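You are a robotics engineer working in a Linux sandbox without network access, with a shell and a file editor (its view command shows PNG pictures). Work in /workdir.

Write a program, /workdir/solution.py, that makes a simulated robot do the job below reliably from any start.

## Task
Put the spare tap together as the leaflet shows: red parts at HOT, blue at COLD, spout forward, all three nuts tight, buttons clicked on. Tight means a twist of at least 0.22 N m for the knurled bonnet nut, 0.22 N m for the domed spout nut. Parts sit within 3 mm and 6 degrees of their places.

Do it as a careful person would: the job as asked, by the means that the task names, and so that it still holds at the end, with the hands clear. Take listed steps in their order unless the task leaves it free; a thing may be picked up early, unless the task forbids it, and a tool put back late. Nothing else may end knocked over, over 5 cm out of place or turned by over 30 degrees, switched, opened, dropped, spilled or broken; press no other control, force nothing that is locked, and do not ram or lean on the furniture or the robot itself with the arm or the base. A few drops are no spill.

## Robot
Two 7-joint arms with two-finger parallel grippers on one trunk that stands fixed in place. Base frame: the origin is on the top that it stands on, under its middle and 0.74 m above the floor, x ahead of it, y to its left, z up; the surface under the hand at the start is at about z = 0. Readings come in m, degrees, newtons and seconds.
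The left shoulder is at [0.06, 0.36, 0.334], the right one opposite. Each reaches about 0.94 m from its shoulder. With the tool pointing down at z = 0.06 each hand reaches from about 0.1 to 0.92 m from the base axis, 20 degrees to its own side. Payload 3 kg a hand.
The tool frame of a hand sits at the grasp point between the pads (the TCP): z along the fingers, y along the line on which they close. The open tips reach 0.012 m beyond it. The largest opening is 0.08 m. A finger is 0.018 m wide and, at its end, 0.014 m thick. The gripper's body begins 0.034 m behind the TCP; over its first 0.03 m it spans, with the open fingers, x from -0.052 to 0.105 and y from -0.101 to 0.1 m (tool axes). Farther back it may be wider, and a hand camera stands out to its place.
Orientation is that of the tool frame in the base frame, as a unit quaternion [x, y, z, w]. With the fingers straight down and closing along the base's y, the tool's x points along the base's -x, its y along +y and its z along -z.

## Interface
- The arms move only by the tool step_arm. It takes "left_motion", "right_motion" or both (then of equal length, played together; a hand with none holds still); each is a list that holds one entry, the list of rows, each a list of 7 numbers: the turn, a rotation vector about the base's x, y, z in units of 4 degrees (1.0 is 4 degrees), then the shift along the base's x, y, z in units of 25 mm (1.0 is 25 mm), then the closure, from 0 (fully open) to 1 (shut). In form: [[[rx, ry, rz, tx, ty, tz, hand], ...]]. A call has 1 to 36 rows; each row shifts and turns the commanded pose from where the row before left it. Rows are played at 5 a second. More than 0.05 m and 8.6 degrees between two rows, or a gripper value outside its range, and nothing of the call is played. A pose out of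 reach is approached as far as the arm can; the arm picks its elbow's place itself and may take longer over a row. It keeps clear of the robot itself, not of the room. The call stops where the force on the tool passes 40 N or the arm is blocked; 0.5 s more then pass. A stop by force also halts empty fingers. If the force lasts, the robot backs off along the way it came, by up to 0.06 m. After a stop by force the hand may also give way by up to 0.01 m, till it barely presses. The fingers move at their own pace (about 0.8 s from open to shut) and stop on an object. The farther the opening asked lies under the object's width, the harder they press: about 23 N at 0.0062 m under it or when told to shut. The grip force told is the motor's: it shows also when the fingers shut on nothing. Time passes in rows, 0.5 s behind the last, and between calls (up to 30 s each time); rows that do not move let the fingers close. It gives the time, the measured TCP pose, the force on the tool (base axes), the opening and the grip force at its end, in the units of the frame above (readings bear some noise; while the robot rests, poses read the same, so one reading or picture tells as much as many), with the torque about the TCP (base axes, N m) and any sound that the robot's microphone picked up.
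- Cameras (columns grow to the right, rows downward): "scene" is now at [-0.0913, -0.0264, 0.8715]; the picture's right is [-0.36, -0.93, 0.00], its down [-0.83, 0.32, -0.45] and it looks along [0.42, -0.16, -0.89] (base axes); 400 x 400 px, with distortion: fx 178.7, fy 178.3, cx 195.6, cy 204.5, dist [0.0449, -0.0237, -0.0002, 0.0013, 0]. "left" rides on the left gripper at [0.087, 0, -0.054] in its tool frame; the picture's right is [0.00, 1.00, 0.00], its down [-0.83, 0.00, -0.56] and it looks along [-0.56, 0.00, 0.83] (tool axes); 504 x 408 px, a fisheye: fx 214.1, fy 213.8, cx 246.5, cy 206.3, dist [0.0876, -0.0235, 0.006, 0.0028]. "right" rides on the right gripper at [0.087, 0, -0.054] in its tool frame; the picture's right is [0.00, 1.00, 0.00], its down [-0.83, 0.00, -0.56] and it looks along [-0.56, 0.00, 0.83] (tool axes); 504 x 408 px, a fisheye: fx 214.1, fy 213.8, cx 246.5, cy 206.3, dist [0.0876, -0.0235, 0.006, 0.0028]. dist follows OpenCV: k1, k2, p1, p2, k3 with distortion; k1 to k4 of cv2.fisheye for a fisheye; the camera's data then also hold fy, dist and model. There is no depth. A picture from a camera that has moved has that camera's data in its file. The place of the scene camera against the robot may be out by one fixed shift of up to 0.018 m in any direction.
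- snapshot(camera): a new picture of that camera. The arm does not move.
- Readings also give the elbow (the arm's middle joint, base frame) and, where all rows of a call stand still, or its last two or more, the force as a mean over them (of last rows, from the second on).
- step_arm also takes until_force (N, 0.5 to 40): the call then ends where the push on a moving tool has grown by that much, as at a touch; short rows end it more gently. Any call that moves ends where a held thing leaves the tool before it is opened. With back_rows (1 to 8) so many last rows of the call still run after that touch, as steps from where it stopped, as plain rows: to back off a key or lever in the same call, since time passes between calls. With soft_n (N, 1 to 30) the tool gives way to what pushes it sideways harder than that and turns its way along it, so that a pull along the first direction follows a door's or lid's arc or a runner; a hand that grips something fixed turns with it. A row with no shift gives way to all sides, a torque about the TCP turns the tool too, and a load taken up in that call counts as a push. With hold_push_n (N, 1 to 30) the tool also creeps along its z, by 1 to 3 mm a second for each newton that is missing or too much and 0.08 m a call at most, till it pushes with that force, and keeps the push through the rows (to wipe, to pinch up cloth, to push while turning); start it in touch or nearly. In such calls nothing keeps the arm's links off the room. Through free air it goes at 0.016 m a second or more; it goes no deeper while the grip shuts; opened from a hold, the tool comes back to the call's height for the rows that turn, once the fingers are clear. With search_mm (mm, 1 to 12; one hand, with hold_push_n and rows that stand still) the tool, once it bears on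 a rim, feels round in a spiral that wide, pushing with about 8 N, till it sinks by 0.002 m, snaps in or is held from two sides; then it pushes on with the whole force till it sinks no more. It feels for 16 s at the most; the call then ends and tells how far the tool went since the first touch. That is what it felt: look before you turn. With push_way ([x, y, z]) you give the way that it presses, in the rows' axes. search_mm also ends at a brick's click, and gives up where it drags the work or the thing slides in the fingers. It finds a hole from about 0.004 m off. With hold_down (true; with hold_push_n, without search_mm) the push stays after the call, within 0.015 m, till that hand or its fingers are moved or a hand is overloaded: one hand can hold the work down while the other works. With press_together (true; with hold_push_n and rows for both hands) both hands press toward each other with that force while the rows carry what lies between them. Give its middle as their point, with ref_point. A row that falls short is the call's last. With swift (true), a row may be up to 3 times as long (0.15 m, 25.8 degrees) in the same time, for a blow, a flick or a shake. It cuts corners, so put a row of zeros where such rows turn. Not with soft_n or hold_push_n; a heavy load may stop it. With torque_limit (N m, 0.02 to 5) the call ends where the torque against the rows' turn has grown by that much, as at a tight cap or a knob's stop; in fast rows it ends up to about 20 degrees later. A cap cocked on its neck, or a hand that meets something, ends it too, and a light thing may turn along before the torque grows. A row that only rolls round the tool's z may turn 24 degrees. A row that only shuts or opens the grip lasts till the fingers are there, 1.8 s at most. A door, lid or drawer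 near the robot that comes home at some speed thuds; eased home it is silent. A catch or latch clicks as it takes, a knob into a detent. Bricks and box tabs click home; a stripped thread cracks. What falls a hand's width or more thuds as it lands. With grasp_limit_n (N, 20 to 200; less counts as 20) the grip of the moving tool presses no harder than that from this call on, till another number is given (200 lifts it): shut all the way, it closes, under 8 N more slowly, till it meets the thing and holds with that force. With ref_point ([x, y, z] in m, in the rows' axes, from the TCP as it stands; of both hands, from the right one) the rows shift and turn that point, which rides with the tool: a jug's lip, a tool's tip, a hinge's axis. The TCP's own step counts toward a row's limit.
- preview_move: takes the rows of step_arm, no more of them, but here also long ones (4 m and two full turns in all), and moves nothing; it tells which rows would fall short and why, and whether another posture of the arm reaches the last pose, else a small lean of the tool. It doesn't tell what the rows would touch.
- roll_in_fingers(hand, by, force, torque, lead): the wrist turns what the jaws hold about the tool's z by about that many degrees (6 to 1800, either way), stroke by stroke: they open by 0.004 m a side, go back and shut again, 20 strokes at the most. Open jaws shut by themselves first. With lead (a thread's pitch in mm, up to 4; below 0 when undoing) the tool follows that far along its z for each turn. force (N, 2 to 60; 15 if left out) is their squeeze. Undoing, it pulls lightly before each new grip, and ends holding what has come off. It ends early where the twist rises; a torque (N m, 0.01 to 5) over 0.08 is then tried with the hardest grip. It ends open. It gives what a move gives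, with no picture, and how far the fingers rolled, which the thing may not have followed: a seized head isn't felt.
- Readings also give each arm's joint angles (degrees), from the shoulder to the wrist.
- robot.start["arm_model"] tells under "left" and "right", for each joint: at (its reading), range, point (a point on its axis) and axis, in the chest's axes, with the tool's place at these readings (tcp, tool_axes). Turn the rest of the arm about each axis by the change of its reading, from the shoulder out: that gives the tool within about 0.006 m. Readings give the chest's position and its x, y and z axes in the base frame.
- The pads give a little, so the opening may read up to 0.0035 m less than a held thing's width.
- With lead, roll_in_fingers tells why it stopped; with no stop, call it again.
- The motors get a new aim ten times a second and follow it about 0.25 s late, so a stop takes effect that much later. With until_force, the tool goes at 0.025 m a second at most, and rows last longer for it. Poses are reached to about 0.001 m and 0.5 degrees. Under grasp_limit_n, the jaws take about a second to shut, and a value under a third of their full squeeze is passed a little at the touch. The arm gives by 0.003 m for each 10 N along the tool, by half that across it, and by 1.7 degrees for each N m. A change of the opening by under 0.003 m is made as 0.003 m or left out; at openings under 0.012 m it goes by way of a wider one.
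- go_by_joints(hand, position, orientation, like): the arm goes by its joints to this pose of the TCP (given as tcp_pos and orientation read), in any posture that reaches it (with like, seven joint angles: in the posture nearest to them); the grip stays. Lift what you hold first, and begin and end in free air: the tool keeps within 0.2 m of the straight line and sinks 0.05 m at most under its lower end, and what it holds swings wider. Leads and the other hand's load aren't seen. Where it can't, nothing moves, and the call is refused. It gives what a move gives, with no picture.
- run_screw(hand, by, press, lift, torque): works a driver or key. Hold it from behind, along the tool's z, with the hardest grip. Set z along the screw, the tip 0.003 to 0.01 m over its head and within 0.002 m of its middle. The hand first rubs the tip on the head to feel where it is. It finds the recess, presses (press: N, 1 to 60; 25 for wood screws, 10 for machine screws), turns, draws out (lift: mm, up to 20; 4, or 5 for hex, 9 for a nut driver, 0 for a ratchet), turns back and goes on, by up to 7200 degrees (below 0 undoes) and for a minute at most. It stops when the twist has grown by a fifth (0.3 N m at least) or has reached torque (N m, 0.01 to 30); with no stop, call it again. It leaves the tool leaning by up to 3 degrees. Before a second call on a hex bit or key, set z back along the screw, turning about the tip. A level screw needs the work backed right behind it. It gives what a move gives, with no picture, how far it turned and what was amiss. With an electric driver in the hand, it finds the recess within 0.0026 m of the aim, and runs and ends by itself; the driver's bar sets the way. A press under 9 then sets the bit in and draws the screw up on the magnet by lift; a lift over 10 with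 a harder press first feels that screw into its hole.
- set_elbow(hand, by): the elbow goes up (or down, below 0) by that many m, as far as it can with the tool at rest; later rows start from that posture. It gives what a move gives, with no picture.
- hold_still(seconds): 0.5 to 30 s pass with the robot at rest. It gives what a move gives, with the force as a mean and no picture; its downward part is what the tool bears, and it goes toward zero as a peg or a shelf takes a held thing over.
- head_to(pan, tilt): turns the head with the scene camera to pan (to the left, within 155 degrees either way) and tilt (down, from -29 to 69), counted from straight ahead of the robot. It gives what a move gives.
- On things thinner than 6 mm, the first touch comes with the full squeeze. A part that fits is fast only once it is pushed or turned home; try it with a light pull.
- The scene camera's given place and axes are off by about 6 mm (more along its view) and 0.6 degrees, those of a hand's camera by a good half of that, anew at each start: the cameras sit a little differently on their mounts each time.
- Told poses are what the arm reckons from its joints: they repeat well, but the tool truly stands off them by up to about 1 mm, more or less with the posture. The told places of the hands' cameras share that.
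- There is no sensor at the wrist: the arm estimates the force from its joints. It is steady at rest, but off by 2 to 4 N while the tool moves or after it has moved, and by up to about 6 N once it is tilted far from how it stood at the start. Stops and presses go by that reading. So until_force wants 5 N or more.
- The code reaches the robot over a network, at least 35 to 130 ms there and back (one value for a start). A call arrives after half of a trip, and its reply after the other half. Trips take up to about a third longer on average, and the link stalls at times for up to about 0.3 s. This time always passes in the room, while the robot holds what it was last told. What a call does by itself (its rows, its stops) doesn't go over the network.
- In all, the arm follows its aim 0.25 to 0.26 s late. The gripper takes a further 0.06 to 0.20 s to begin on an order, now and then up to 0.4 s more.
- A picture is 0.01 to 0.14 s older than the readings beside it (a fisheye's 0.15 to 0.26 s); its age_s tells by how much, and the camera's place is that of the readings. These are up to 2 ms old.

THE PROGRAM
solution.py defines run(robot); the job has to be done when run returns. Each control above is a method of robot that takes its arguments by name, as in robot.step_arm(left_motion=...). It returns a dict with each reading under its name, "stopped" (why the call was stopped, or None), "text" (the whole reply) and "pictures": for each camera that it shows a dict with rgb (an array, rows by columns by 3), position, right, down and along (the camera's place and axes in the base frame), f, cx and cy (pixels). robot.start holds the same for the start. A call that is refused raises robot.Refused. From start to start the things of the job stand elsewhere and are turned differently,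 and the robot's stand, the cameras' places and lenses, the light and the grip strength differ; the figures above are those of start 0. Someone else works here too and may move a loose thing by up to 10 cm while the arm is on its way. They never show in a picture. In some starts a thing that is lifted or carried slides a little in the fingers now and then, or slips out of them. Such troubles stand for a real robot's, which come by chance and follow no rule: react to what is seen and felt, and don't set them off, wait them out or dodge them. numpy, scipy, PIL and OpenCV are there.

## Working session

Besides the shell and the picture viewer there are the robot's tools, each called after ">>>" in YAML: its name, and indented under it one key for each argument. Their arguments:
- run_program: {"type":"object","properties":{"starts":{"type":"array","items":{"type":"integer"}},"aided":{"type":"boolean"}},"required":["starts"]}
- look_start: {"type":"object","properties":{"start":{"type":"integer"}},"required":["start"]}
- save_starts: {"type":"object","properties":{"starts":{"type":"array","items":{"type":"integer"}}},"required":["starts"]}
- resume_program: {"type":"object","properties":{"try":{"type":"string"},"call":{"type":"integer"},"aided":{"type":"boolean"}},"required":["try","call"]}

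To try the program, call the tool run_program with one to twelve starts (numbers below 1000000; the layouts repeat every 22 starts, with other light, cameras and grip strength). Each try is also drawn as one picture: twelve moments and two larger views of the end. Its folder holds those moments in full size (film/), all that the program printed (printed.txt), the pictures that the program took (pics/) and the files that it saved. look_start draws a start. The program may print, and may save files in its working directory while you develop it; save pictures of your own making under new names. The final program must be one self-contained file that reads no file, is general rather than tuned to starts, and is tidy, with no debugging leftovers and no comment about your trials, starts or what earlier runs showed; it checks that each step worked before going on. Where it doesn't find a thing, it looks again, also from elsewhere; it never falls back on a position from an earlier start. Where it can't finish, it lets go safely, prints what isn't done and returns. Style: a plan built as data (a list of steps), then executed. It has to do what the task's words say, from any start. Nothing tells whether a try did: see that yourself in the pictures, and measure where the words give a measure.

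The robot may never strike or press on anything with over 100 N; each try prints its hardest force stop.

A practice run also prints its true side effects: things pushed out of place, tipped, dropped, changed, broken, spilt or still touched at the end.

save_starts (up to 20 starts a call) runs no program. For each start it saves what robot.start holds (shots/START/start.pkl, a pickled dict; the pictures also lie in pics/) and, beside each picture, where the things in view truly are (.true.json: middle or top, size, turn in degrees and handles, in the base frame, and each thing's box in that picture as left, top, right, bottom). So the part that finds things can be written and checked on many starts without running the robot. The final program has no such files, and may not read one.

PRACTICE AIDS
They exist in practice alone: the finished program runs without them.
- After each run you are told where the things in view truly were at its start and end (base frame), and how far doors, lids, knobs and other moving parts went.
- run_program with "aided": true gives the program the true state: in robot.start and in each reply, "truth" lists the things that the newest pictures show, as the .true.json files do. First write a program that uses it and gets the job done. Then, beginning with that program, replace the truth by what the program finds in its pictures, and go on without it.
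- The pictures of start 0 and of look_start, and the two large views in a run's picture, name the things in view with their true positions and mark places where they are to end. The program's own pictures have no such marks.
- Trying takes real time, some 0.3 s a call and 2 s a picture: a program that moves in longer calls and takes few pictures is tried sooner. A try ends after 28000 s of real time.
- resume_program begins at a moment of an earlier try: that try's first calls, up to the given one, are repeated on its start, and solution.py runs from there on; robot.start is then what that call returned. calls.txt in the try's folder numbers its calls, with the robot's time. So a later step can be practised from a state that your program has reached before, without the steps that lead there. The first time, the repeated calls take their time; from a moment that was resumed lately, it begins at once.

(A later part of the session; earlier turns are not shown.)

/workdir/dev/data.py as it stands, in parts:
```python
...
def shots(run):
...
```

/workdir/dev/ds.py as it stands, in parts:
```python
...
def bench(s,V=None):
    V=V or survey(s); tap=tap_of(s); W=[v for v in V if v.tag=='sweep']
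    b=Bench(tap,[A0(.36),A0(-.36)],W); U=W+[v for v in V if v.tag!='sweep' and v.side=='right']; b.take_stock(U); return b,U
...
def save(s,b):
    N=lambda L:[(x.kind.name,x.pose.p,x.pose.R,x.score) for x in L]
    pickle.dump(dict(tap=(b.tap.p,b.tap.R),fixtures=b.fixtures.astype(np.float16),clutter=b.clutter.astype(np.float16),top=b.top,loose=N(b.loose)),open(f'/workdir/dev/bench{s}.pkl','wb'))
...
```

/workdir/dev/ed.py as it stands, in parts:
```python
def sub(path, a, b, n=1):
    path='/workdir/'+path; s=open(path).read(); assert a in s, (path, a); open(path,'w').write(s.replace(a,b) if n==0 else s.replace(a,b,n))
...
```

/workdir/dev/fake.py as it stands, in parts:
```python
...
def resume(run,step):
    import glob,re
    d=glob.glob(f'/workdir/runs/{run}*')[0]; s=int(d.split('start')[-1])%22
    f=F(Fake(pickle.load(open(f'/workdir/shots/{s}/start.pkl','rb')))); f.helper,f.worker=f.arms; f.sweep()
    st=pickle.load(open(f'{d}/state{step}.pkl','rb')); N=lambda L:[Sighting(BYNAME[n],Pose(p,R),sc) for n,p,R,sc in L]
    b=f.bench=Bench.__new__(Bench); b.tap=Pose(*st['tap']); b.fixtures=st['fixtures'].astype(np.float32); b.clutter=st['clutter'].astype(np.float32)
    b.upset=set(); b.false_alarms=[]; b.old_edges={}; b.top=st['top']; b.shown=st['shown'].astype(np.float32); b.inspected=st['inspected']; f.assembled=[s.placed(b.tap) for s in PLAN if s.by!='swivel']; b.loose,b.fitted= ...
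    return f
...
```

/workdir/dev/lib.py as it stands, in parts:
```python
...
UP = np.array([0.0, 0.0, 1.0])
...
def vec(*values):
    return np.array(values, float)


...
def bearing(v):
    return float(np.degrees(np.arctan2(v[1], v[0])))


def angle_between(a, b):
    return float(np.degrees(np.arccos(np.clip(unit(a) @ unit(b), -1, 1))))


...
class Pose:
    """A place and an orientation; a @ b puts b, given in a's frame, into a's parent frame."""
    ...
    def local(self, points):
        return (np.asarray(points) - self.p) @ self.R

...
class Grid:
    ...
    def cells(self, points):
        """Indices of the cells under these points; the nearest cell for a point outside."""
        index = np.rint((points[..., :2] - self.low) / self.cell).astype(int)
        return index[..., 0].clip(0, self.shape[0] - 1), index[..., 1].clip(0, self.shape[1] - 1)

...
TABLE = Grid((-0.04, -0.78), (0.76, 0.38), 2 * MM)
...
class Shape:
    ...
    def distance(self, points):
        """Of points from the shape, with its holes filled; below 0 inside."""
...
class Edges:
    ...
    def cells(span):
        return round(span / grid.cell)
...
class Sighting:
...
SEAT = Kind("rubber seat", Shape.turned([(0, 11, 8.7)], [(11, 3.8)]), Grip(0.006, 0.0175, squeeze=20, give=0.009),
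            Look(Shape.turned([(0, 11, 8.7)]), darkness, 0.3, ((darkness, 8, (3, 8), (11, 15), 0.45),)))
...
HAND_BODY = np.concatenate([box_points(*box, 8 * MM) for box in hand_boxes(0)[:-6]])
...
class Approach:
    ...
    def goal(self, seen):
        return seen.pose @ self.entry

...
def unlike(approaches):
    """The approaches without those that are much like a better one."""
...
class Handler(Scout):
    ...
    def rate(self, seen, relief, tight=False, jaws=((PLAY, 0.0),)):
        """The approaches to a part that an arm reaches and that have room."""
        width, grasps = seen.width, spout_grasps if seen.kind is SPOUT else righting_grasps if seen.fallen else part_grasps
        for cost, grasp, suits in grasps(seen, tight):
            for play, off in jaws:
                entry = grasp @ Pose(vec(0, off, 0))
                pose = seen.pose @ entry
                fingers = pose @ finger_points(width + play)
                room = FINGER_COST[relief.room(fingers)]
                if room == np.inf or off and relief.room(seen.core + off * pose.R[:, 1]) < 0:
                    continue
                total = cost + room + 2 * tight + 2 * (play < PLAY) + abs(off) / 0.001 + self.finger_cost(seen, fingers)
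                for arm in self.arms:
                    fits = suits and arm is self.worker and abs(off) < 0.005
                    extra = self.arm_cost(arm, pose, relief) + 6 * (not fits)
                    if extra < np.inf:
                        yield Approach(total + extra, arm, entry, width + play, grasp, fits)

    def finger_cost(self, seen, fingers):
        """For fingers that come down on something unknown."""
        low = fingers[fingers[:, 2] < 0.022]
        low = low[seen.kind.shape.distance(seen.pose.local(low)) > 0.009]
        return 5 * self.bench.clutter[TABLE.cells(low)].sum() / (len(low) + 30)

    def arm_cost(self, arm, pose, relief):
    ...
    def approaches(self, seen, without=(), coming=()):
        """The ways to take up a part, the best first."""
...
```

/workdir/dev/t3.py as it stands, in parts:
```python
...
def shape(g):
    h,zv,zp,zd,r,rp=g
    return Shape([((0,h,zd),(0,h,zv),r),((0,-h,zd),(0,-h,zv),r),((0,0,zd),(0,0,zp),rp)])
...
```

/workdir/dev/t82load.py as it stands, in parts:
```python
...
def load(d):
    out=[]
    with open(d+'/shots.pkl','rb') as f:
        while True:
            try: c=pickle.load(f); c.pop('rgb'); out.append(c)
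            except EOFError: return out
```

>>> resume_program:
  try: "051_start79"
  call: 969
  aided: true

```text
start 79: the program ran to its end; ended at 1464 s after 73 calls; force stops 0; side effects: none; picture: runs/054_start79/film.png
truly, at the start (base frame, m): rubber valve seat middle [0.469, 0.042, 0.006], turned 37.0 degrees; red cartridge middle [0.146, -0.22, 0.03], turned -28.0 degrees; acrylic knob middle [0.392, 0.036, 0.016], turned -90.0 degrees; rubber valve seat middle [0.142, -0.267, 0.006], turned -132.0 degrees; blue cartridge middle [0.169, 0.026, 0.03], turned 51.0 degrees; acrylic knob middle [0.234, 0.074, 0.016], turned 110.0 degrees; spray diverter middle [0.341, -0.022, 0.017], turned -141.0 degrees; nylon bearing ring middle [0.139, -0.039, 0.004], turned -77.0 degrees; nylon bearing ring middle [0.203, -0.208, 0.004], turned 71.0 degrees; swivel spout middle [0.233, -0.406, 0.027], turned -9.0 degrees; knurled bonnet nut middle [0.115, 0.086, 0.008], turned -7.0 degrees; red index button middle [0.337, -0.299, 0.005], turned -4.0 degrees; knurled bonnet nut middle [0.309, 0.042, 0.008], turned -34.0 degrees; blue index button middle [0.379, -0.284, 0.005], turned 66.0 degrees; domed spout nut middle [0.505, 0.097, 0.013], turned 119.0 degrees; spout rest middle [0.288, -0.432, 0.023], turned -92.0 degrees
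truly, at the end (base frame, m): acrylic knob middle [0.44, -0.098, 0.086], turned -108.0 degrees; blue cartridge middle [0.44, -0.302, 0.078], turned -26.0 degrees; acrylic knob middle [0.44, -0.302, 0.086], turned 54.0 degrees; nylon bearing ring middle [0.139, -0.039, 0.004], turned -77.0 degrees; swivel spout middle [0.359, -0.203, 0.091], turned -88.0 degrees; knurled bonnet nut middle [0.44, -0.302, 0.06], turned -3.0 degrees; blue index button middle [0.44, -0.302, 0.107], turned 102.0 degrees; domed spout nut middle [0.505, 0.097, 0.013], turned 119.0 degrees; motor rotor middle [0.31, 0.757, 0.046], turned -90.0 degrees; can opener shell middle [0.31, 0.558, 0.054], turned -90.0 degrees; shaft holder middle [0.31, 0.805, 0.01], turned -90.0 degrees; large drive gear middle [0.395, 0.76, 0.009], turned -90.0 degrees; iron foot weight middle [0.45, 0.55, 0.016], turned 0.0 degrees; spout rest middle [0.288, -0.432, 0.023], turned -92.0 degrees
[73 1464s] finished
```

```bash
cd /workdir
cd dev; export OMP_NUM_THREADS=1; cat > show.py <<'E'
import pickle,cv2,numpy as np,sys,glob
from PIL import Image
d=glob.glob('/workdir/runs/'+sys.argv[1]+'*')[0]; want=[int(x) for x in sys.argv[2:]]; ims=[]
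with open(d+'/shots.pkl','rb') as f:
    while True:
        try: c=pickle.load(f)
        except EOFError: break
        if c['n'] in want: ims.append(cv2.imdecode(c['rgb'],1))
while len(ims)>1 and len(ims)%2: ims.append(ims[0]*0)
Image.fromarray(np.vstack([np.hstack(ims[i:i+2]) for i in range(0,len(ims),2)])).save('/tmp/a.png')
E
python show.py 051_start81 181 222
```

```text
(no output)
```

View /tmp/a.png

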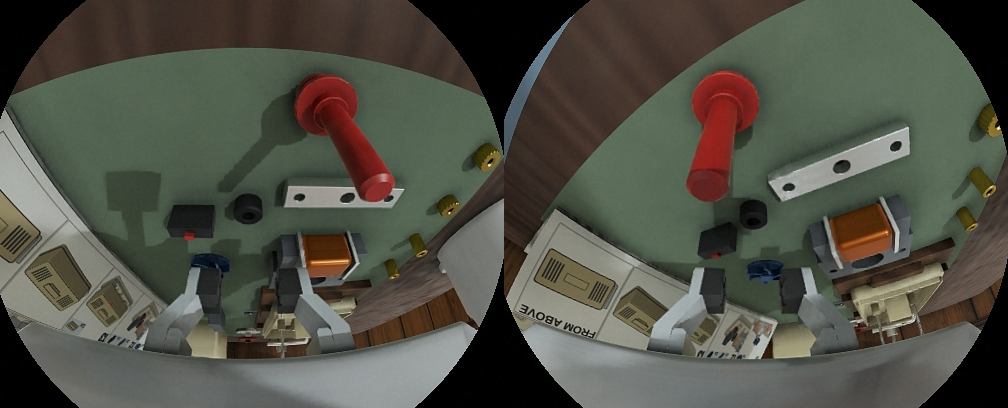

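```bash
cd /workdir; PYTHONPATH=dev python - <<'E'
from ed import *
sub('src/j_handle.py','''    def finger_cost(self, seen, fingers):
        """For fingers that come down on something unknown."""
        low = fingers[fingers[:, 2] < 0.022]
        low = low[seen.kind.shape.distance(seen.pose.local(low)) > 0.009]
        return 5 * self.bench.clutter[TABLE.cells(low)].sum() / (len(low) + 30)
''','''    def clutter_cost(self, seen, pose, fingers):
        """For fingers that come down on something unknown, and for a hand that comes low over it."""
        clutter, body, tips = self.bench.clutter, pose @ HAND_BODY[::2], fingers[fingers[:, 2] < 0.022]
        tips = tips[seen.kind.shape.distance(seen.pose.local(tips)) > 0.009]
        return 5 * clutter[TABLE.cells(tips)].sum() / (len(tips) + 30) + min(clutter[TABLE.cells(body[body[:, 2] < 0.06])].sum() / 25, 2)
''')
sub('src/j_handle.py','self.finger_cost(seen, fingers)','self.clutter_cost(seen, pose, fingers)',0)
E
grep -n finger_cost src/*.py dev/fake.py dev/log.py; dev/build.sh dev/lib.py; cd dev; export OMP_NUM_THREADS=1 OPENBLAS_NUM_THREADS=1; ls bench*.pkl | tr '\n' ' '; cat > t85.py <<'E'
from fake import *
f=resume('051_start81',1); print(len(HAND_BODY))
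s=Sighting(SEAT,Pose(vec(.348,.313,0))); f.bench.loose=[x for x in f.bench.loose if x.kind is not SEAT]+[s]
for a in itertools.islice(unlike(f.approaches(s)),6):
    g=a.goal(s); B=g@HAND_BODY[::2]; print(a.arm.side,'%.1f'%a.cost,round(bearing(-g.R[:,0])),round(angle_between(-g.R[:,2],UP)),f.bench.clutter[TABLE.cells(B[B[:,2]<.06])].sum().round())
E
python t85.py; (timeout 500 python fake.py 13 2 > /tmp/f1.txt 2>&1 & timeout 500 python fake.py 7 8 > /tmp/f2.txt 2>&1; wait); cut -c1-600 /tmp/f1.txt /tmp/f2.txt
```

```text
bench0.pkl bench1.pkl bench10.pkl bench11.pkl bench12.pkl bench13.pkl bench14.pkl bench15.pkl bench16.pkl bench17.pkl bench18.pkl bench19.pkl bench2.pkl bench3.pkl bench4.pkl bench5.pkl bench6.pkl bench7.pkl bench8.pkl bench9.pkl 3476
right 2.9 90 15 4.0
right 3.0 110 15 2.0
right 6.2 90 0 0.0
left 11.7 90 15 4.0
right 18.2 70 15 6.0
left 18.3 90 0 0.0
START 13: |r button 379 -285 L7 c8;|l seat 142 -268 L50 c24;|r cartridge 147 -220 L40 c10;||||||||||r spout 248 -321 L40 c28;||||| 89s
START 2: ||||||||r knob 608 101 L7 c24 off4;|||r diverter 255 -302 L30 c9;|r ring 170 -306 L45 c9 SHOVE[71. 19.];|r spout 266 -558 L28 c14;||||| 147s
START 7: |r seat 345 -151 L20 c9;||||||||||||r spout 192 -308 L32 c14;||||| 23s
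START 8: ||r seat 196 -294 L50 c12;|||||||||||r spout 393 -451 L0 c16; pass l 100 -151; pass r 40 -1;||||| 37s
```

```bash
cd /workdir; ls src dev; wc -l src/*.py; cat dev/build.sh; cat dev/log.py; cat dev/r1.py
```

```text
dev:
arm0.py
base.py
bench0.pkl
bench1.pkl
bench10.pkl
bench11.pkl
bench12.pkl
bench13.pkl
bench14.pkl
bench15.pkl
bench16.pkl
bench17.pkl
bench18.pkl
bench19.pkl
bench2.pkl
bench3.pkl
bench4.pkl
bench5.pkl
bench6.pkl
bench7.pkl
bench8.pkl
bench9.pkl
build.sh
cal1.pkl
cal10.pkl
cal11.pkl
cal13.pkl
cal17.pkl
cal3.pkl
cal4.pkl
cal7.pkl
cal8.pkl
cam.py
collect.py
data.py
ds.py
ed.py
fake.py
fk.py
layouts.py
lib.py
lib_old.py
log.py
r1.py
r2.py
r3.py
r4.py
r5.py
res.sh
show.py
spouts.pkl
t1.py
t10.py
t11.py
t12.py
t13.py
t14.py
t2.py
t20.py
t21.py
t22.py
t23.py
t24.py
t25.py
t26.py
t27.py
t28.py
t29.py
t3.py
t30.py
t31.py
t32.py
t33.py
t34.py
t35.py
t36.py
t4.py
t40.py
t41.py
t42.py
t43.py
t44.py
t45.py
t46.py
t47.py
t48.py
t49.py
t5.py
t50.py
t51.py
t52.py
t53.py
t54.py
t55.py
t56.py
t57.py
t58.py
t6.py
t60.py
t61.py
t62.py
t63.py
t64.py
t65.py
t66.py
t67.py
t68.py
t69.py
t7.py
t70.py
t71.py
t72.py
t73.py
t74.py
t75.py
t76.py
t77.py
t78.py
t79.py
t8.py
t80.py
t81.py
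t82.py
t82load.py
t83.py
t84.py
t85.py
t86.py
t87.py
t88.py
t89.py
t9.py
t90.py
t91.py
t92.py
t93.py
t94.py
t95.py
t96.py
t97.py
t98.py
u.sh
v.sh
w.sh
x0.py
x1.py
x2.py
x20.py
x3.py
x4.py

src:
a_head.py
b_view.py
b_wfit.py
c_tap.py
c_tz_room.py
d_parts.py
d_tumbled.py
e_spout.py
g_arm.py
h_bench.py
i_scout.py
j_handle.py
k_fit.py
l_plan.py
m_run.py
    99 src/a_head.py
   266 src/b_view.py
   201 src/b_wfit.py
    61 src/c_tap.py
    67 src/c_tz_room.py
   171 src/d_parts.py
    76 src/d_tumbled.py
   119 src/e_spout.py
   178 src/g_arm.py
   178 src/h_bench.py
   185 src/i_scout.py
   579 src/j_handle.py
   399 src/k_fit.py
    28 src/l_plan.py
    12 src/m_run.py
  2619 total
#!/bin/bash
# usage: build.sh out extra...
cd /workdir; out=$1; shift; cat src/[a-y]_*.py "$@" > $out
import pickle, traceback, time as _time, zlib
np.set_printoptions(precision=1, suppress=True, linewidth=200)
class Spy:
    """dev: logs calls, keeps pictures and truth"""
    def __init__(s, robot):
        s.r = robot; s.start = robot.start; s.Refused = robot.Refused; s.shots = []; s.truth = []; s.tag = ''; s.t = 0; s.f = open('calls.log', 'w'); s.n = 0; s.step = None
    def __getattr__(s, name):
        def call(**kw):
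            r = getattr(s.r, name)(**kw); s.n += 1
            if 'time_s' in r: s.t = r['time_s']
            if 'right_joint angles' in r: s.q = {k: np.array(r[k + '_joint angles']) for k in ('left', 'right')}
            if r.get('truth'): s.truth = r['truth']
            if name == 'snapshot': s.last = r['pictures'][kw['camera']]; s.truth = r.get('truth') or []
            side = 'left' if 'left_motion' in kw else 'right'
            extra = [l for l in r['text'].split('\n') if l.startswith(('heard', 'stopped')) or 'would fall' in l]
            o = {k: v for k, v in kw.items() if 'motion' not in k}
            if name == 'step_arm':
                m = np.array(kw[side + '_motion'][0]); g = lambda k: np.array(r[f'{side}_{k}'])
                print(s.n, f'{s.t:.0f}', s.tag, side[0], len(m), 'rz%.0f dz%.1f c%.2f' % (m[:, 2].sum() * 4, m[:, 5].sum() * 25, m[-1, 6]), o or '', g('tcp_pos') * 1000, 'F', g('wrist_force'), 'Tz%.2f' % g('wrist_torque')[2], 'op%.1f gf%.0f' % (g('opening') * 1000, g('gripper_force')), [e[:60] for e in extra] or '', ('\n   TEXT ' + r['text'].split('time_s')[0][:500]) if 'search_mm' in kw else '', file=s.f, flush=True)
            elif name != 'preview_move' or extra: print(s.n, name, o, [e[:200] for e in extra], file=s.f, flush=True)
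            return r
        return call
SPY = None
def say(*a, quiet=True):
    if not quiet: print(f'[{SPY.n} {SPY.t:.0f}s]', *a, flush=True)
    print(f'## [{SPY.n} {SPY.t:.0f}s]', *a, file=SPY.f, flush=True)
KEY = dict(zip(KINDS + (SPOUT,), ['rubber valve seat', 'red cart', 'blue cart', 'bonnet', 'acrylic knob', 'red index', 'blue index', 'diverter', 'bearing ring', 'domed', 'swivel spout']))
MID = dict(zip(KINDS + (SPOUT,), [vec(0, 0, z * MM) for z in (6, 30, 30, 8, 16, 5, 5, 17, 4, 13)] + [vec(.08, 0, .036)]))
def err(kind, pose):
    c = pose @ MID[kind]; T = [t for t in SPY.truth if KEY[kind] in t['name']]
    if not T: return 'no truth'
    t = min(T, key=lambda t: length(t['centre'] - c))
    return f"true-est {(t['centre'] - c) * 1000} tilt {t['tilt']}/{angle_between(pose.R[:, 2], UP):.0f}" + (f" yaw {t['yaw']}/{bearing(pose.R[:, 0]) + 90:.0f}" if kind is SPOUT else '')
def hook(cls, name, after=None, before=None):
    old = getattr(cls, name); static = isinstance(cls.__dict__.get(name), staticmethod)
    def new(*a, **k):
        tag = SPY.tag
        if name != 'look': SPY.tag = name
        if before: before(*a, **k)
        try: r = old(*a, **k)
        finally: SPY.tag = tag
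        if after: after(r, *a, **k)
        return r
    setattr(cls, name, staticmethod(new) if static else new)
def _look(v, arm):
    c = dict(SPY.last); c['rgb'] = cv2.imencode('.png', c['rgb'])[1]
    c.update(p=arm.pose.p, R=arm.pose.R, opening=arm.opening, cor=arm.correction, gain=arm.gain, side=arm.side, q=SPY.q[arm.side], tag=SPY.tag, n=SPY.n, truth=SPY.truth, step=getattr(SPY, 'step', None),
             held=arm.held and (arm.held.kind.name, arm.held.pose.p, arm.held.pose.R))
    with open('shots.pkl', 'ab') as f: pickle.dump(c, f)
    if arm.held and SPY.truth and SPY.tag != 'look_twice': say('   held', err(arm.held.kind, arm.pose @ arm.held.pose), 'op%.1f' % (arm.opening * 1000), quiet=True)
hook(Arm, 'look', _look)
def _survey(r, s):
    say('tap', s.bench.tap.p * 1000, round(bearing(s.bench.tap.R[:, 0]), 2), [(a.correction * 1000) for a in s.arms])
    say(' '.join(f'{x.kind.name}:{x.score:.2f}({x.pose.p[0]*1000:.0f},{x.pose.p[1]*1000:.0f})' for x in s.bench.loose))
hook(Scout, 'survey', _survey)
hook(Scout, 'scan', before=lambda s, p, *a: say('  scan', p * 1000))
hook(Scout, 'sweep'); hook(Scout, 'round_the_tap')
hook(Handler, 'look_closely', lambda r, s, arm, seen, relief: say('  close', seen.kind.name, seen.pose.p[:2] * 1000, arm.side, 'lean%.0f' % angle_between(-arm.pose.R[:, 2], UP), r and f'{r.score:.2f} moved {(r.pose.p - seen.pose.p)[:2] * 1000} ' + err(r.kind, r.pose)))
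hook(Handler, 'take', lambda r, s, *a: r and (r.arm.look(), None))
hook(Handler, 'set_aside', lambda r, s, arm: say('  set aside', s.bench.loose[-1].kind.name, s.bench.loose[-1].pose.p * 1000))
hook(Handler, 'hand_over', lambda r, s, g: (say('  passed', r.side, 'station', TUBE.local(r.held.pose.inverse().p)[0] * 1000 // 1, 'roll %.0f' % roll_round_tube(r.held.pose.inverse())), r.look()))
hook(Fitter, 'sight_port', lambda r, s, step, axis: say('  port', (r - axis)[:2] * 1000))
hook(Handler, 'come_down', lambda r, s, seen, A: r and (r.cost > 8 or not r.suits) and say('  c%.0f' % r.cost, 'SHOVE' * (r.shove is not None), 'unsuited' * (not r.suits)))
hook(Fitter, 'come_over')
def _ex(r, s, last):
    x = s.bench.loose[-1]; ok = x.kind is last.kind and length(x.middle - last.middle) < .03
    say('  examined', last.kind.name, '%.2f' % last.score, last.middle * 1000, '->', ('%.2f ' % x.score + err(x.kind, x.pose)) if ok else None)
hook(Handler, 'examine', _ex)
hook(Fitter, 'trace', lambda r, s, lost: say('  traced', lost.kind.name, lost.pose.p * 1000, [(round(x.score, 2), x.middle * 1000 // 1, x.fallen) for x in s.bench.sightings(lost.kind)], 'truly', [(np.array(t['centre']) * 1000 // 1, t['tilt']) for t in SPY.truth if KEY[lost.kind] in t['name']], 'ON PORT' * (s.step in s.axes)))
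hook(Fitter, 'lower', lambda r, s, step, *a: say('  foot %.1f' % ((s.worker.pose @ s.worker.held.pose).p[2] * 1000 - step.rests * 1000), s.worker.force, s.worker.heard))
hook(Fitter, 'confirm', lambda r, s, step, axis: say('  done', err(step.kind, Pose(axis + UP * step.home))))
_sh = shows_home
def shows_home(*a):
    r = _sh(*a)
    if not r: say('  NOTHOME')
    return r
hook(Fitter, 'line_up'); hook(Fitter, 'press_home', before=lambda *a: say('  PRESS')); hook(Fitter, 'swing', before=lambda s, sp, a: say('  swing %.1f' % a))
hook(Fitter, 'lower_spout', lambda r, s, step, *a: say('  foot %.1f' % ((s.worker.pose @ s.worker.held.pose).p[2] * 1000 - step.rests * 1000), s.worker.force))
hook(Fitter, 'sight_fitted_spout', lambda r, s, sp: say('  spout z%.1f' % (sp.pose.p[2] * 1000), err(SPOUT, sp.pose)))
hook(Fitter, 'screw', lambda r, s, step, axis: say('  turned %.0f' % s.turned[step]))
_ti = Trouble.__init__
def _trouble(s, *a):
    _ti(s, *a); say('TROUBLE', a[0][:90], '@', '>'.join(f.name for f in traceback.extract_stack()[-9:-1] if f.name not in ('new', 'run', 'insist', '<module>')))
Trouble.__init__ = _trouble
def _step(s, step):
    SPY.step = PLAN.index(step); say('STEP', SPY.step, step.name)
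    b = s.bench; N = lambda L: [(x.kind.name, x.pose.p, x.pose.R, x.score) for x in L]
    pickle.dump(dict(n=SPY.n, tap=(b.tap.p, b.tap.R), fixtures=b.fixtures.astype(np.float16), clutter=b.clutter.astype(np.float16), top=b.top, old_edges=b.old_edges, shown=b.shown.astype(np.float16), inspected=b.inspected, loose=N(b.loose), fitted=N(b.fitted), cor=[a.correction for a in s.arms], gain=[a.gain for a in s.arms], closure=[a.closure for a in s.arms], worker=s.arms.index(s.worker)), open(f'state{SPY.step}.pkl', 'wb'))
hook(Fitter, 'carry_out', before=_step)
def brief():
    import sys
    t, e, tb = sys.exc_info()
    return f'{t.__name__}: {e} @ ' + ' > '.join(f'{f.name}:{f.lineno}' for f in traceback.extract_tb(tb) if f.name not in ('new', 'run'))

def restore(f, path):
    st = pickle.load(open(path, 'rb')); N = lambda L: [Sighting(BYNAME[n], Pose(p, R), sc) for n, p, R, sc in L]
    b = f.bench = Bench.__new__(Bench); b.tap = Pose(*st['tap']); b.fixtures = st['fixtures'].astype(np.float32); b.clutter = st['clutter'].astype(np.float32)
    b.top = st.get('top', TABLE.xy[..., 1] > -0.5); b.upset = set(); b.false_alarms = []; b.old_edges = st.get('old_edges', {}); b.shown = st['shown'].astype(np.float32); b.inspected = st['inspected']; f.assembled = [s.placed(b.tap) for s in PLAN if s.by != 'swivel']; b.loose, b.fitted = N(st['loose']), N(st['fitted']); f.worker = f.arms[st['worker']]; f.helper = f.arms[1 - st['worker']]
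    for a, c, g, k in zip(f.arms, st['cor'], st['gain'], st['closure']): a.correction, a.gain, a.closure = c, g, k
BYNAME = {k.name: k for k in KINDS + (SPOUT,)}

_run = run
def run(robot):
    global SPY
    SPY = Spy(robot)
    try: _run(SPY)
    except Exception: say(SPY.step, brief(), quiet=False)
    say('end', quiet=False)
```

```bash
cd /workdir; dev/build.sh solution.py dev/log.py dev/r1.py; dev/build.sh dev/lib.py; python -m py_compile solution.py; wc solution.py; rm -rf /tmp/src_ctx14a; cp -r src /tmp/src_ctx14a; df -h /workdir | tail -1; free -m
```

```text
  2727  17185 141171 solution.py
/dev/vda        252G  9.9G   72G  13% /
               total        used        free      shared  buff/cache   available
Mem:            3984         360        3466          13         408        3623
Swap:              0           0           0
```

>>> run_program:
  starts: [88,90,91,92,95,96]
  aided: true

```text
start 88: the program ran to its end; ended at 1300 s after 889 calls; force stops 0; side effects: none; picture: runs/055_start88/film.png
truly, at the start (base frame, m): rubber valve seat middle [0.482, -0.047, 0.006], turned -71.0 degrees; red cartridge middle [0.293, 0.118, 0.03], turned 88.0 degrees; acrylic knob middle [0.337, -0.109, 0.016], turned 72.0 degrees; rubber valve seat middle [0.202, -0.261, 0.006], turned -80.0 degrees; blue cartridge middle [0.215, -0.056, 0.03], turned -138.0 degrees; acrylic knob middle [0.472, 0.009, 0.016], turned -86.0 degrees; spray diverter middle [0.31, 0.028, 0.017], turned 42.0 degrees; nylon bearing ring middle [0.333, -0.32, 0.004], turned -1.0 degrees; nylon bearing ring middle [0.274, -0.253, 0.004], turned -93.0 degrees; swivel spout middle [0.271, -0.47, 0.026], turned 159.0 degrees; knurled bonnet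 nut middle [0.137, 0.041, 0.008], turned 160.0 degrees; red index button middle [0.346, -0.222, 0.005], turned -19.0 degrees; knurled bonnet nut middle [0.39, 0.072, 0.008], turned 140.0 degrees; blue index button middle [0.285, -0.308, 0.005], turned -122.0 degrees; domed spout nut middle [0.508, 0.1, 0.013], turned -67.0 degrees; tap leaflet middle [0.618, -0.195, 0.133], turned -91.0 degrees
truly, at the end (base frame, m): rubber valve seat middle [0.44, -0.302, 0.042], turned -60.0 degrees; red cartridge middle [0.44, -0.098, 0.078], turned 61.0 degrees; acrylic knob middle [0.441, -0.302, 0.086], turned 6.0 degrees; rubber valve seat middle [0.44, -0.099, 0.042], turned -178.0 degrees; acrylic knob middle [0.44, -0.098, 0.086], turned -110.0 degrees; spray diverter middle [0.44, -0.2, 0.097], turned 5.0 degrees; nylon bearing ring middle [0.44, -0.2, 0.054], turned 22.0 degrees; nylon bearing ring middle [0.441, -0.2, 0.092], turned -33.0 degrees; swivel spout middle [0.36, -0.2, 0.094], turned -90.0 degrees; red index button middle [0.44, -0.098, 0.107], turned 15.0 degrees; knurled bonnet nut middle [0.44, -0.302, 0.06], turned -180.0 degrees; blue index button middle [0.44, -0.302, 0.107], turned -109.0 degrees; domed spout nut middle [0.44, -0.2, 0.109], turned 34.0 degrees; motor rotor middle [0.31, 0.757, 0.046], turned -90.0 degrees; can opener shell middle [0.31, 0.558, 0.054], turned -90.0 degrees; shaft holder middle [0.31, 0.805, 0.01], turned -90.0 degrees
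The tap is assembled.
[889 1300s] end

start 90: the program ran to its end; ended at 1416 s after 963 calls; force stops 0; side effects: none; picture: runs/055_start90/film.png
truly, at the start (base frame, m): rubber valve seat middle [0.435, 0.088, 0.006], turned 179.0 degrees; red cartridge middle [0.428, 0.002, 0.03], turned 25.0 degrees; acrylic knob middle [0.152, -0.006, 0.016], turned 55.0 degrees; rubber valve seat middle [0.331, 0.191, 0.006], turned 13.0 degrees; blue cartridge middle [0.174, -0.07, 0.03], turned -30.0 degrees; acrylic knob middle [0.608, 0.101, 0.016], turned -24.0 degrees; spray diverter middle [0.255, -0.301, 0.017], turned 78.0 degrees; nylon bearing ring middle [0.324, -0.172, 0.004], turned -116.0 degrees; nylon bearing ring middle [0.17, -0.305, 0.004], turned 154.0 degrees; swivel spout middle [0.276, -0.472, 0.026], turned 175.0 degrees; knurled bonnet nut middle [0.319, 0.134, 0.008], turned -137.0 degrees; red index button middle [0.344, -0.233, 0.005], turned 114.0 degrees; knurled bonnet nut middle [0.328, 0.059, 0.008], turned 29.0 degrees; blue index button middle [0.351, -0.347, 0.005], turned -154.0 degrees; domed spout nut middle [0.446, 0.154, 0.013], turned -159.0 degrees; tap leaflet middle [0.604, -0.191, 0.133], turned -95.0 degrees
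truly, at the end (base frame, m): rubber valve seat middle [0.44, -0.098, 0.042], turned 126.0 degrees; red cartridge middle [0.44, -0.098, 0.078], turned 18.0 degrees; acrylic knob middle [0.44, -0.098, 0.086], turned -2.0 degrees; rubber valve seat middle [0.44, -0.303, 0.042], turned -67.0 degrees; blue cartridge middle [0.44, -0.302, 0.078], turned -89.0 degrees; acrylic knob middle [0.44, -0.302, 0.086], turned -39.0 degrees; spray diverter middle [0.44, -0.2, 0.097], turned 132.0 degrees; nylon bearing ring middle [0.44, -0.2, 0.054], turned -154.0 degrees; swivel spout middle [0.36, -0.202, 0.094], turned -89.0 degrees; knurled bonnet nut middle [0.44, -0.098, 0.06], turned -120.0 degrees; red index button middle [0.44, -0.098, 0.107], turned 157.0 degrees; knurled bonnet nut middle [0.44, -0.302, 0.06], turned 55.0 degrees; blue index button middle [0.44, -0.302, 0.107], turned -151.0 degrees; domed spout nut middle [0.44, -0.2, 0.109], turned -142.0 degrees; can opener shell middle [0.31, 0.558, 0.054], turned -90.0 degrees; shaft holder middle [0.31, 0.805, 0.01], turned -90.0 degrees
The tap is assembled.
[963 1416s] end

start 91: the program ran to its end; ended at 1329 s after 884 calls; force stops 0; side effects: none; picture: runs/055_start91/film.png
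truly, at the start (base frame, m): rubber valve seat middle [0.145, -0.204, 0.006], turned 130.0 degrees; red cartridge middle [0.533, 0.041, 0.03], turned 92.0 degrees; acrylic knob middle [0.261, 0.09, 0.016], turned 122.0 degrees; rubber valve seat middle [0.495, -0.181, 0.006], turned -117.0 degrees; blue cartridge middle [0.154, -0.146, 0.03], turned 101.0 degrees; acrylic knob middle [0.318, 0.194, 0.016], turned -153.0 degrees; spray diverter middle [0.382, -0.217, 0.017], turned 11.0 degrees; nylon bearing ring middle [0.21, -0.293, 0.004], turned -109.0 degrees; nylon bearing ring middle [0.274, -0.192, 0.004], turned 124.0 degrees; swivel spout middle [0.32, -0.458, 0.033], turned 43.0 degrees; knurled bonnet nut middle [0.329, -0.012, 0.008], turned -72.0 degrees; red index button middle [0.344, -0.201, 0.005], turned 70.0 degrees; knurled bonnet nut middle [0.403, 0.134, 0.008], turned -163.0 degrees; blue index button middle [0.345, -0.27, 0.005], turned 30.0 degrees; domed spout nut middle [0.371, 0.067, 0.013], turned -111.0 degrees; tap leaflet middle [0.625, -0.207, 0.133], turned -89.0 degrees
truly, at the end (base frame, m): rubber valve seat middle [0.44, -0.301, 0.042], turned 7.0 degrees; acrylic knob middle [0.44, -0.301, 0.086], turned 65.0 degrees; blue cartridge middle [0.44, -0.301, 0.078], turned 55.0 degrees; acrylic knob middle [0.44, -0.098, 0.086], turned -180.0 degrees; nylon bearing ring middle [0.441, -0.2, 0.092], turned -26.0 degrees; swivel spout middle [0.36, -0.201, 0.094], turned -90.0 degrees; knurled bonnet nut middle [0.44, -0.302, 0.06], turned -44.0 degrees; red index button middle [0.44, -0.097, 0.107], turned 113.0 degrees; blue index button middle [0.44, -0.301, 0.107], turned 43.0 degrees; domed spout nut middle [0.44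, -0.2, 0.109], turned -24.0 degrees; motor rotor middle [0.31, 0.757, 0.046], turned -90.0 degrees; can opener shell middle [0.31, 0.558, 0.054], turned -90.0 degrees; shaft holder middle [0.31, 0.805, 0.01], turned -90.0 degrees; large drive gear middle [0.395, 0.76, 0.009], turned -90.0 degrees; iron foot weight middle [0.45, 0.55, 0.016], turned 0.0 degrees; spout rest middle [0.273, -0.414, 0.023], turned -89.0 degrees
The tap is assembled.
[884 1329s] end

start 92: the program ran to its end; ended at 1410 s after 943 calls; force stops 0; side effects: none; picture: runs/055_start92/film.png
truly, at the start (base frame, m): rubber valve seat middle [0.394, 0.085, 0.006], turned 125.0 degrees; red cartridge middle [0.441, 0.133, 0.03], turned 166.0 degrees; acrylic knob middle [0.357, 0.016, 0.016], turned 153.0 degrees; blue cartridge middle [0.441, 0.246, 0.03], turned -59.0 degrees; acrylic knob middle [0.092, 0.022, 0.016], turned 121.0 degrees; spray diverter middle [0.449, 0.043, 0.017], turned -118.0 degrees; nylon bearing ring middle [0.173, -0.15, 0.004], turned -20.0 degrees; nylon bearing ring middle [0.333, -0.123, 0.004], turned -70.0 degrees; swivel spout middle [0.318, -0.424, 0.045], turned -114.0 degrees; knurled bonnet nut middle [0.175, 0.035, 0.008], turned -161.0 degrees; red index button middle [0.314, -0.174, 0.005], turned 18.0 degrees; knurled bonnet nut middle [0.33, 0.122, 0.008], turned 10.0 degrees; blue index button middle [0.204, -0.206, 0.005], turned 54.0 degrees; domed spout nut middle [0.563, 0.109, 0.013], turned 54.0 degrees; tap leaflet middle [0.613, -0.174, 0.133], turned -89.0 degrees; spout rest middle [0.334, -0.389, 0.023], turned -81.0 degrees
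truly, at the end (base frame, m): rubber valve seat middle [0.44, -0.048, 0.042], turned 119.0 degrees; red cartridge middle [0.44, -0.048, 0.078], turned 149.0 degrees; acrylic knob middle [0.44, -0.048, 0.086], turned 136.0 degrees; blue cartridge middle [0.44, -0.252, 0.078], turned -96.0 degrees; acrylic knob middle [0.441, -0.252, 0.086], turned 113.0 degrees; spray diverter middle [0.44, -0.149, 0.097], turned -145.0 degrees; nylon bearing ring middle [0.44, -0.15, 0.054], turned -108.0 degrees; swivel spout middle [0.36, -0.15, 0.094], turned -91.0 degrees; knurled bonnet nut middle [0.44, -0.048, 0.06], turned -58.0 degrees; red index button middle [0.44, -0.048, 0.107], turned 61.0 degrees; knurled bonnet nut middle [0.44, -0.252, 0.06], turned 23.0 degrees; blue index button middle [0.44, -0.252, 0.107], turned 37.0 degrees; domed spout nut middle [0.44, -0.15, 0.109], turned 29.0 degrees; can opener shell middle [0.31, 0.608, 0.054], turned -90.0 degrees; iron foot weight middle [0.45, 0.6, 0.016], turned 0.0 degrees
Trouble: the right arm was stopped: stopped in row 15 (right hand): the held thing left the tool; the commanded pose is now the measured one.
Trouble: the right arm was stopped: stopped in row 8 (right hand): the held thing left the tool; the commanded pose is now the measured one.
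The tap is assembled.
[943 1410s] end

start 95: the program ran to its end; ended at 1205 s after 841 calls; force stops 0; side effects: none; picture: runs/055_start95/film.png
truly, at the start (base frame, m): rubber valve seat middle [0.283, 0.109, 0.006], turned 93.0 degrees; red cartridge middle [0.11, -0.142, 0.03], turned 47.0 degrees; acrylic knob middle [0.321, 0.18, 0.016], turned 14.0 degrees; rubber valve seat middle [0.347, -0.151, 0.006], turned 78.0 degrees; blue cartridge middle [0.215, 0.059, 0.03], turned -149.0 degrees; acrylic knob middle [0.322, 0.055, 0.016], turned 109.0 degrees; spray diverter middle [0.34, -0.118, 0.017], turned 91.0 degrees; nylon bearing ring middle [0.244, -0.206, 0.004], turned 109.0 degrees; nylon bearing ring middle [0.312, -0.224, 0.004], turned 94.0 degrees; swivel spout middle [0.253, -0.364, 0.03], turned 48.0 degrees; knurled bonnet nut middle [0.144, 0.095, 0.008], turned -17.0 degrees; red index button middle [0.303, -0.311, 0.005], turned -55.0 degrees; knurled bonnet nut middle [0.447, 0.031, 0.008], turned -125.0 degrees; blue index button middle [0.359, -0.379, 0.005], turned -126.0 degrees; domed spout nut middle [0.458, 0.115, 0.013], turned 27.0 degrees; tap leaflet middle [0.609, -0.153, 0.133], turned -93.0 degrees
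truly, at the end (base frame, m): rubber valve seat middle [0.44, -0.097, 0.042], turned 77.0 degrees; acrylic knob middle [0.441, -0.098, 0.086], turned -13.0 degrees; rubber valve seat middle [0.44, -0.302, 0.042], turned 29.0 degrees; blue cartridge middle [0.441, -0.302, 0.078], turned 154.0 degrees; acrylic knob middle [0.441, -0.302, 0.086], turned 62.0 degrees; spray diverter middle [0.44, -0.2, 0.097], turned 84.0 degrees; nylon bearing ring middle [0.441, -0.2, 0.092], turned 98.0 degrees; nylon bearing ring middle [0.44, -0.2, 0.054], turned 157.0 degrees; swivel spout middle [0.36, -0.201, 0.094], turned -89.0 degrees; knurled bonnet nut middle [0.44, -0.098, 0.06], turned 78.0 degrees; red index button middle [0.44, -0.098, 0.107], turned -23.0 degrees; knurled bonnet nut middle [0.44, -0.302, 0.06], turned -131.0 degrees; blue index button middle [0.441, -0.302, 0.107], turned -133.0 degrees; domed spout nut middle [0.44, -0.2, 0.109], turned -72.0 degrees; can opener shell middle [0.31, 0.558, 0.054], turned -90.0 degrees; large drive gear middle [0.395, 0.76, 0.009], turned -90.0 degrees
The tap is assembled.
[841 1206s] end

start 96: the program ran to its end; ended at 1350 s after 917 calls; force stops 0; side effects: none; picture: runs/055_start96/film.png
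truly, at the start (base frame, m): rubber valve seat middle [0.501, -0.313, 0.006], turned 126.0 degrees; red cartridge middle [0.103, 0.109, 0.03], turned -172.0 degrees; acrylic knob middle [0.29, 0.224, 0.016], turned -84.0 degrees; rubber valve seat middle [0.196, -0.295, 0.006], turned -162.0 degrees; blue cartridge middle [0.218, 0.132, 0.03], turned 32.0 degrees; acrylic knob middle [0.551, 0.167, 0.016], turned 78.0 degrees; spray diverter middle [0.195, -0.136, 0.017], turned -71.0 degrees; nylon bearing ring middle [0.301, -0.179, 0.004], turned -119.0 degrees; nylon bearing ring middle [0.178, -0.074, 0.004], turned 88.0 degrees; swivel spout middle [0.346, -0.378, 0.025], turned -152.0 degrees; knurled bonnet nut middle [0.319, 0.015, 0.008], turned 4.0 degrees; red index button middle [0.265, -0.259, 0.005], turned -24.0 degrees; knurled bonnet nut middle [0.318, 0.131, 0.008], turned -89.0 degrees; blue index button middle [0.335, -0.253, 0.005], turned 29.0 degrees; domed spout nut middle [0.407, 0.073, 0.013], turned -124.0 degrees; tap leaflet middle [0.633, -0.103, 0.133], turned -90.0 degrees
truly, at the end (base frame, m): red cartridge middle [0.44, -0.047, 0.078], turned -159.0 degrees; acrylic knob middle [0.44, -0.047, 0.086], turned -111.0 degrees; blue cartridge middle [0.44, -0.252, 0.078], turned -25.0 degrees; acrylic knob middle [0.44, -0.252, 0.086], turned 50.0 degrees; spray diverter middle [0.44, -0.149, 0.097], turned -98.0 degrees; nylon bearing ring middle [0.44, -0.15, 0.054], turned -142.0 degrees; swivel spout middle [0.36, -0.15, 0.094], turned -90.0 degrees; knurled bonnet nut middle [0.44, -0.048, 0.06], turned 122.0 degrees; red index button middle [0.44, -0.047, 0.107], turned -11.0 degrees; knurled bonnet nut middle [0.44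, -0.252, 0.06], turned -72.0 degrees; blue index button middle [0.44, -0.252, 0.107], turned 42.0 degrees; domed spout nut middle [0.44, -0.15, 0.109], turned -6.0 degrees; can opener shell middle [0.31, 0.608, 0.054], turned -90.0 degrees; iron foot weight middle [0.45, 0.6, 0.016], turned 0.0 degrees
Trouble: the hand met something over the spout.
The tap is assembled.
[917 1350s] end
```

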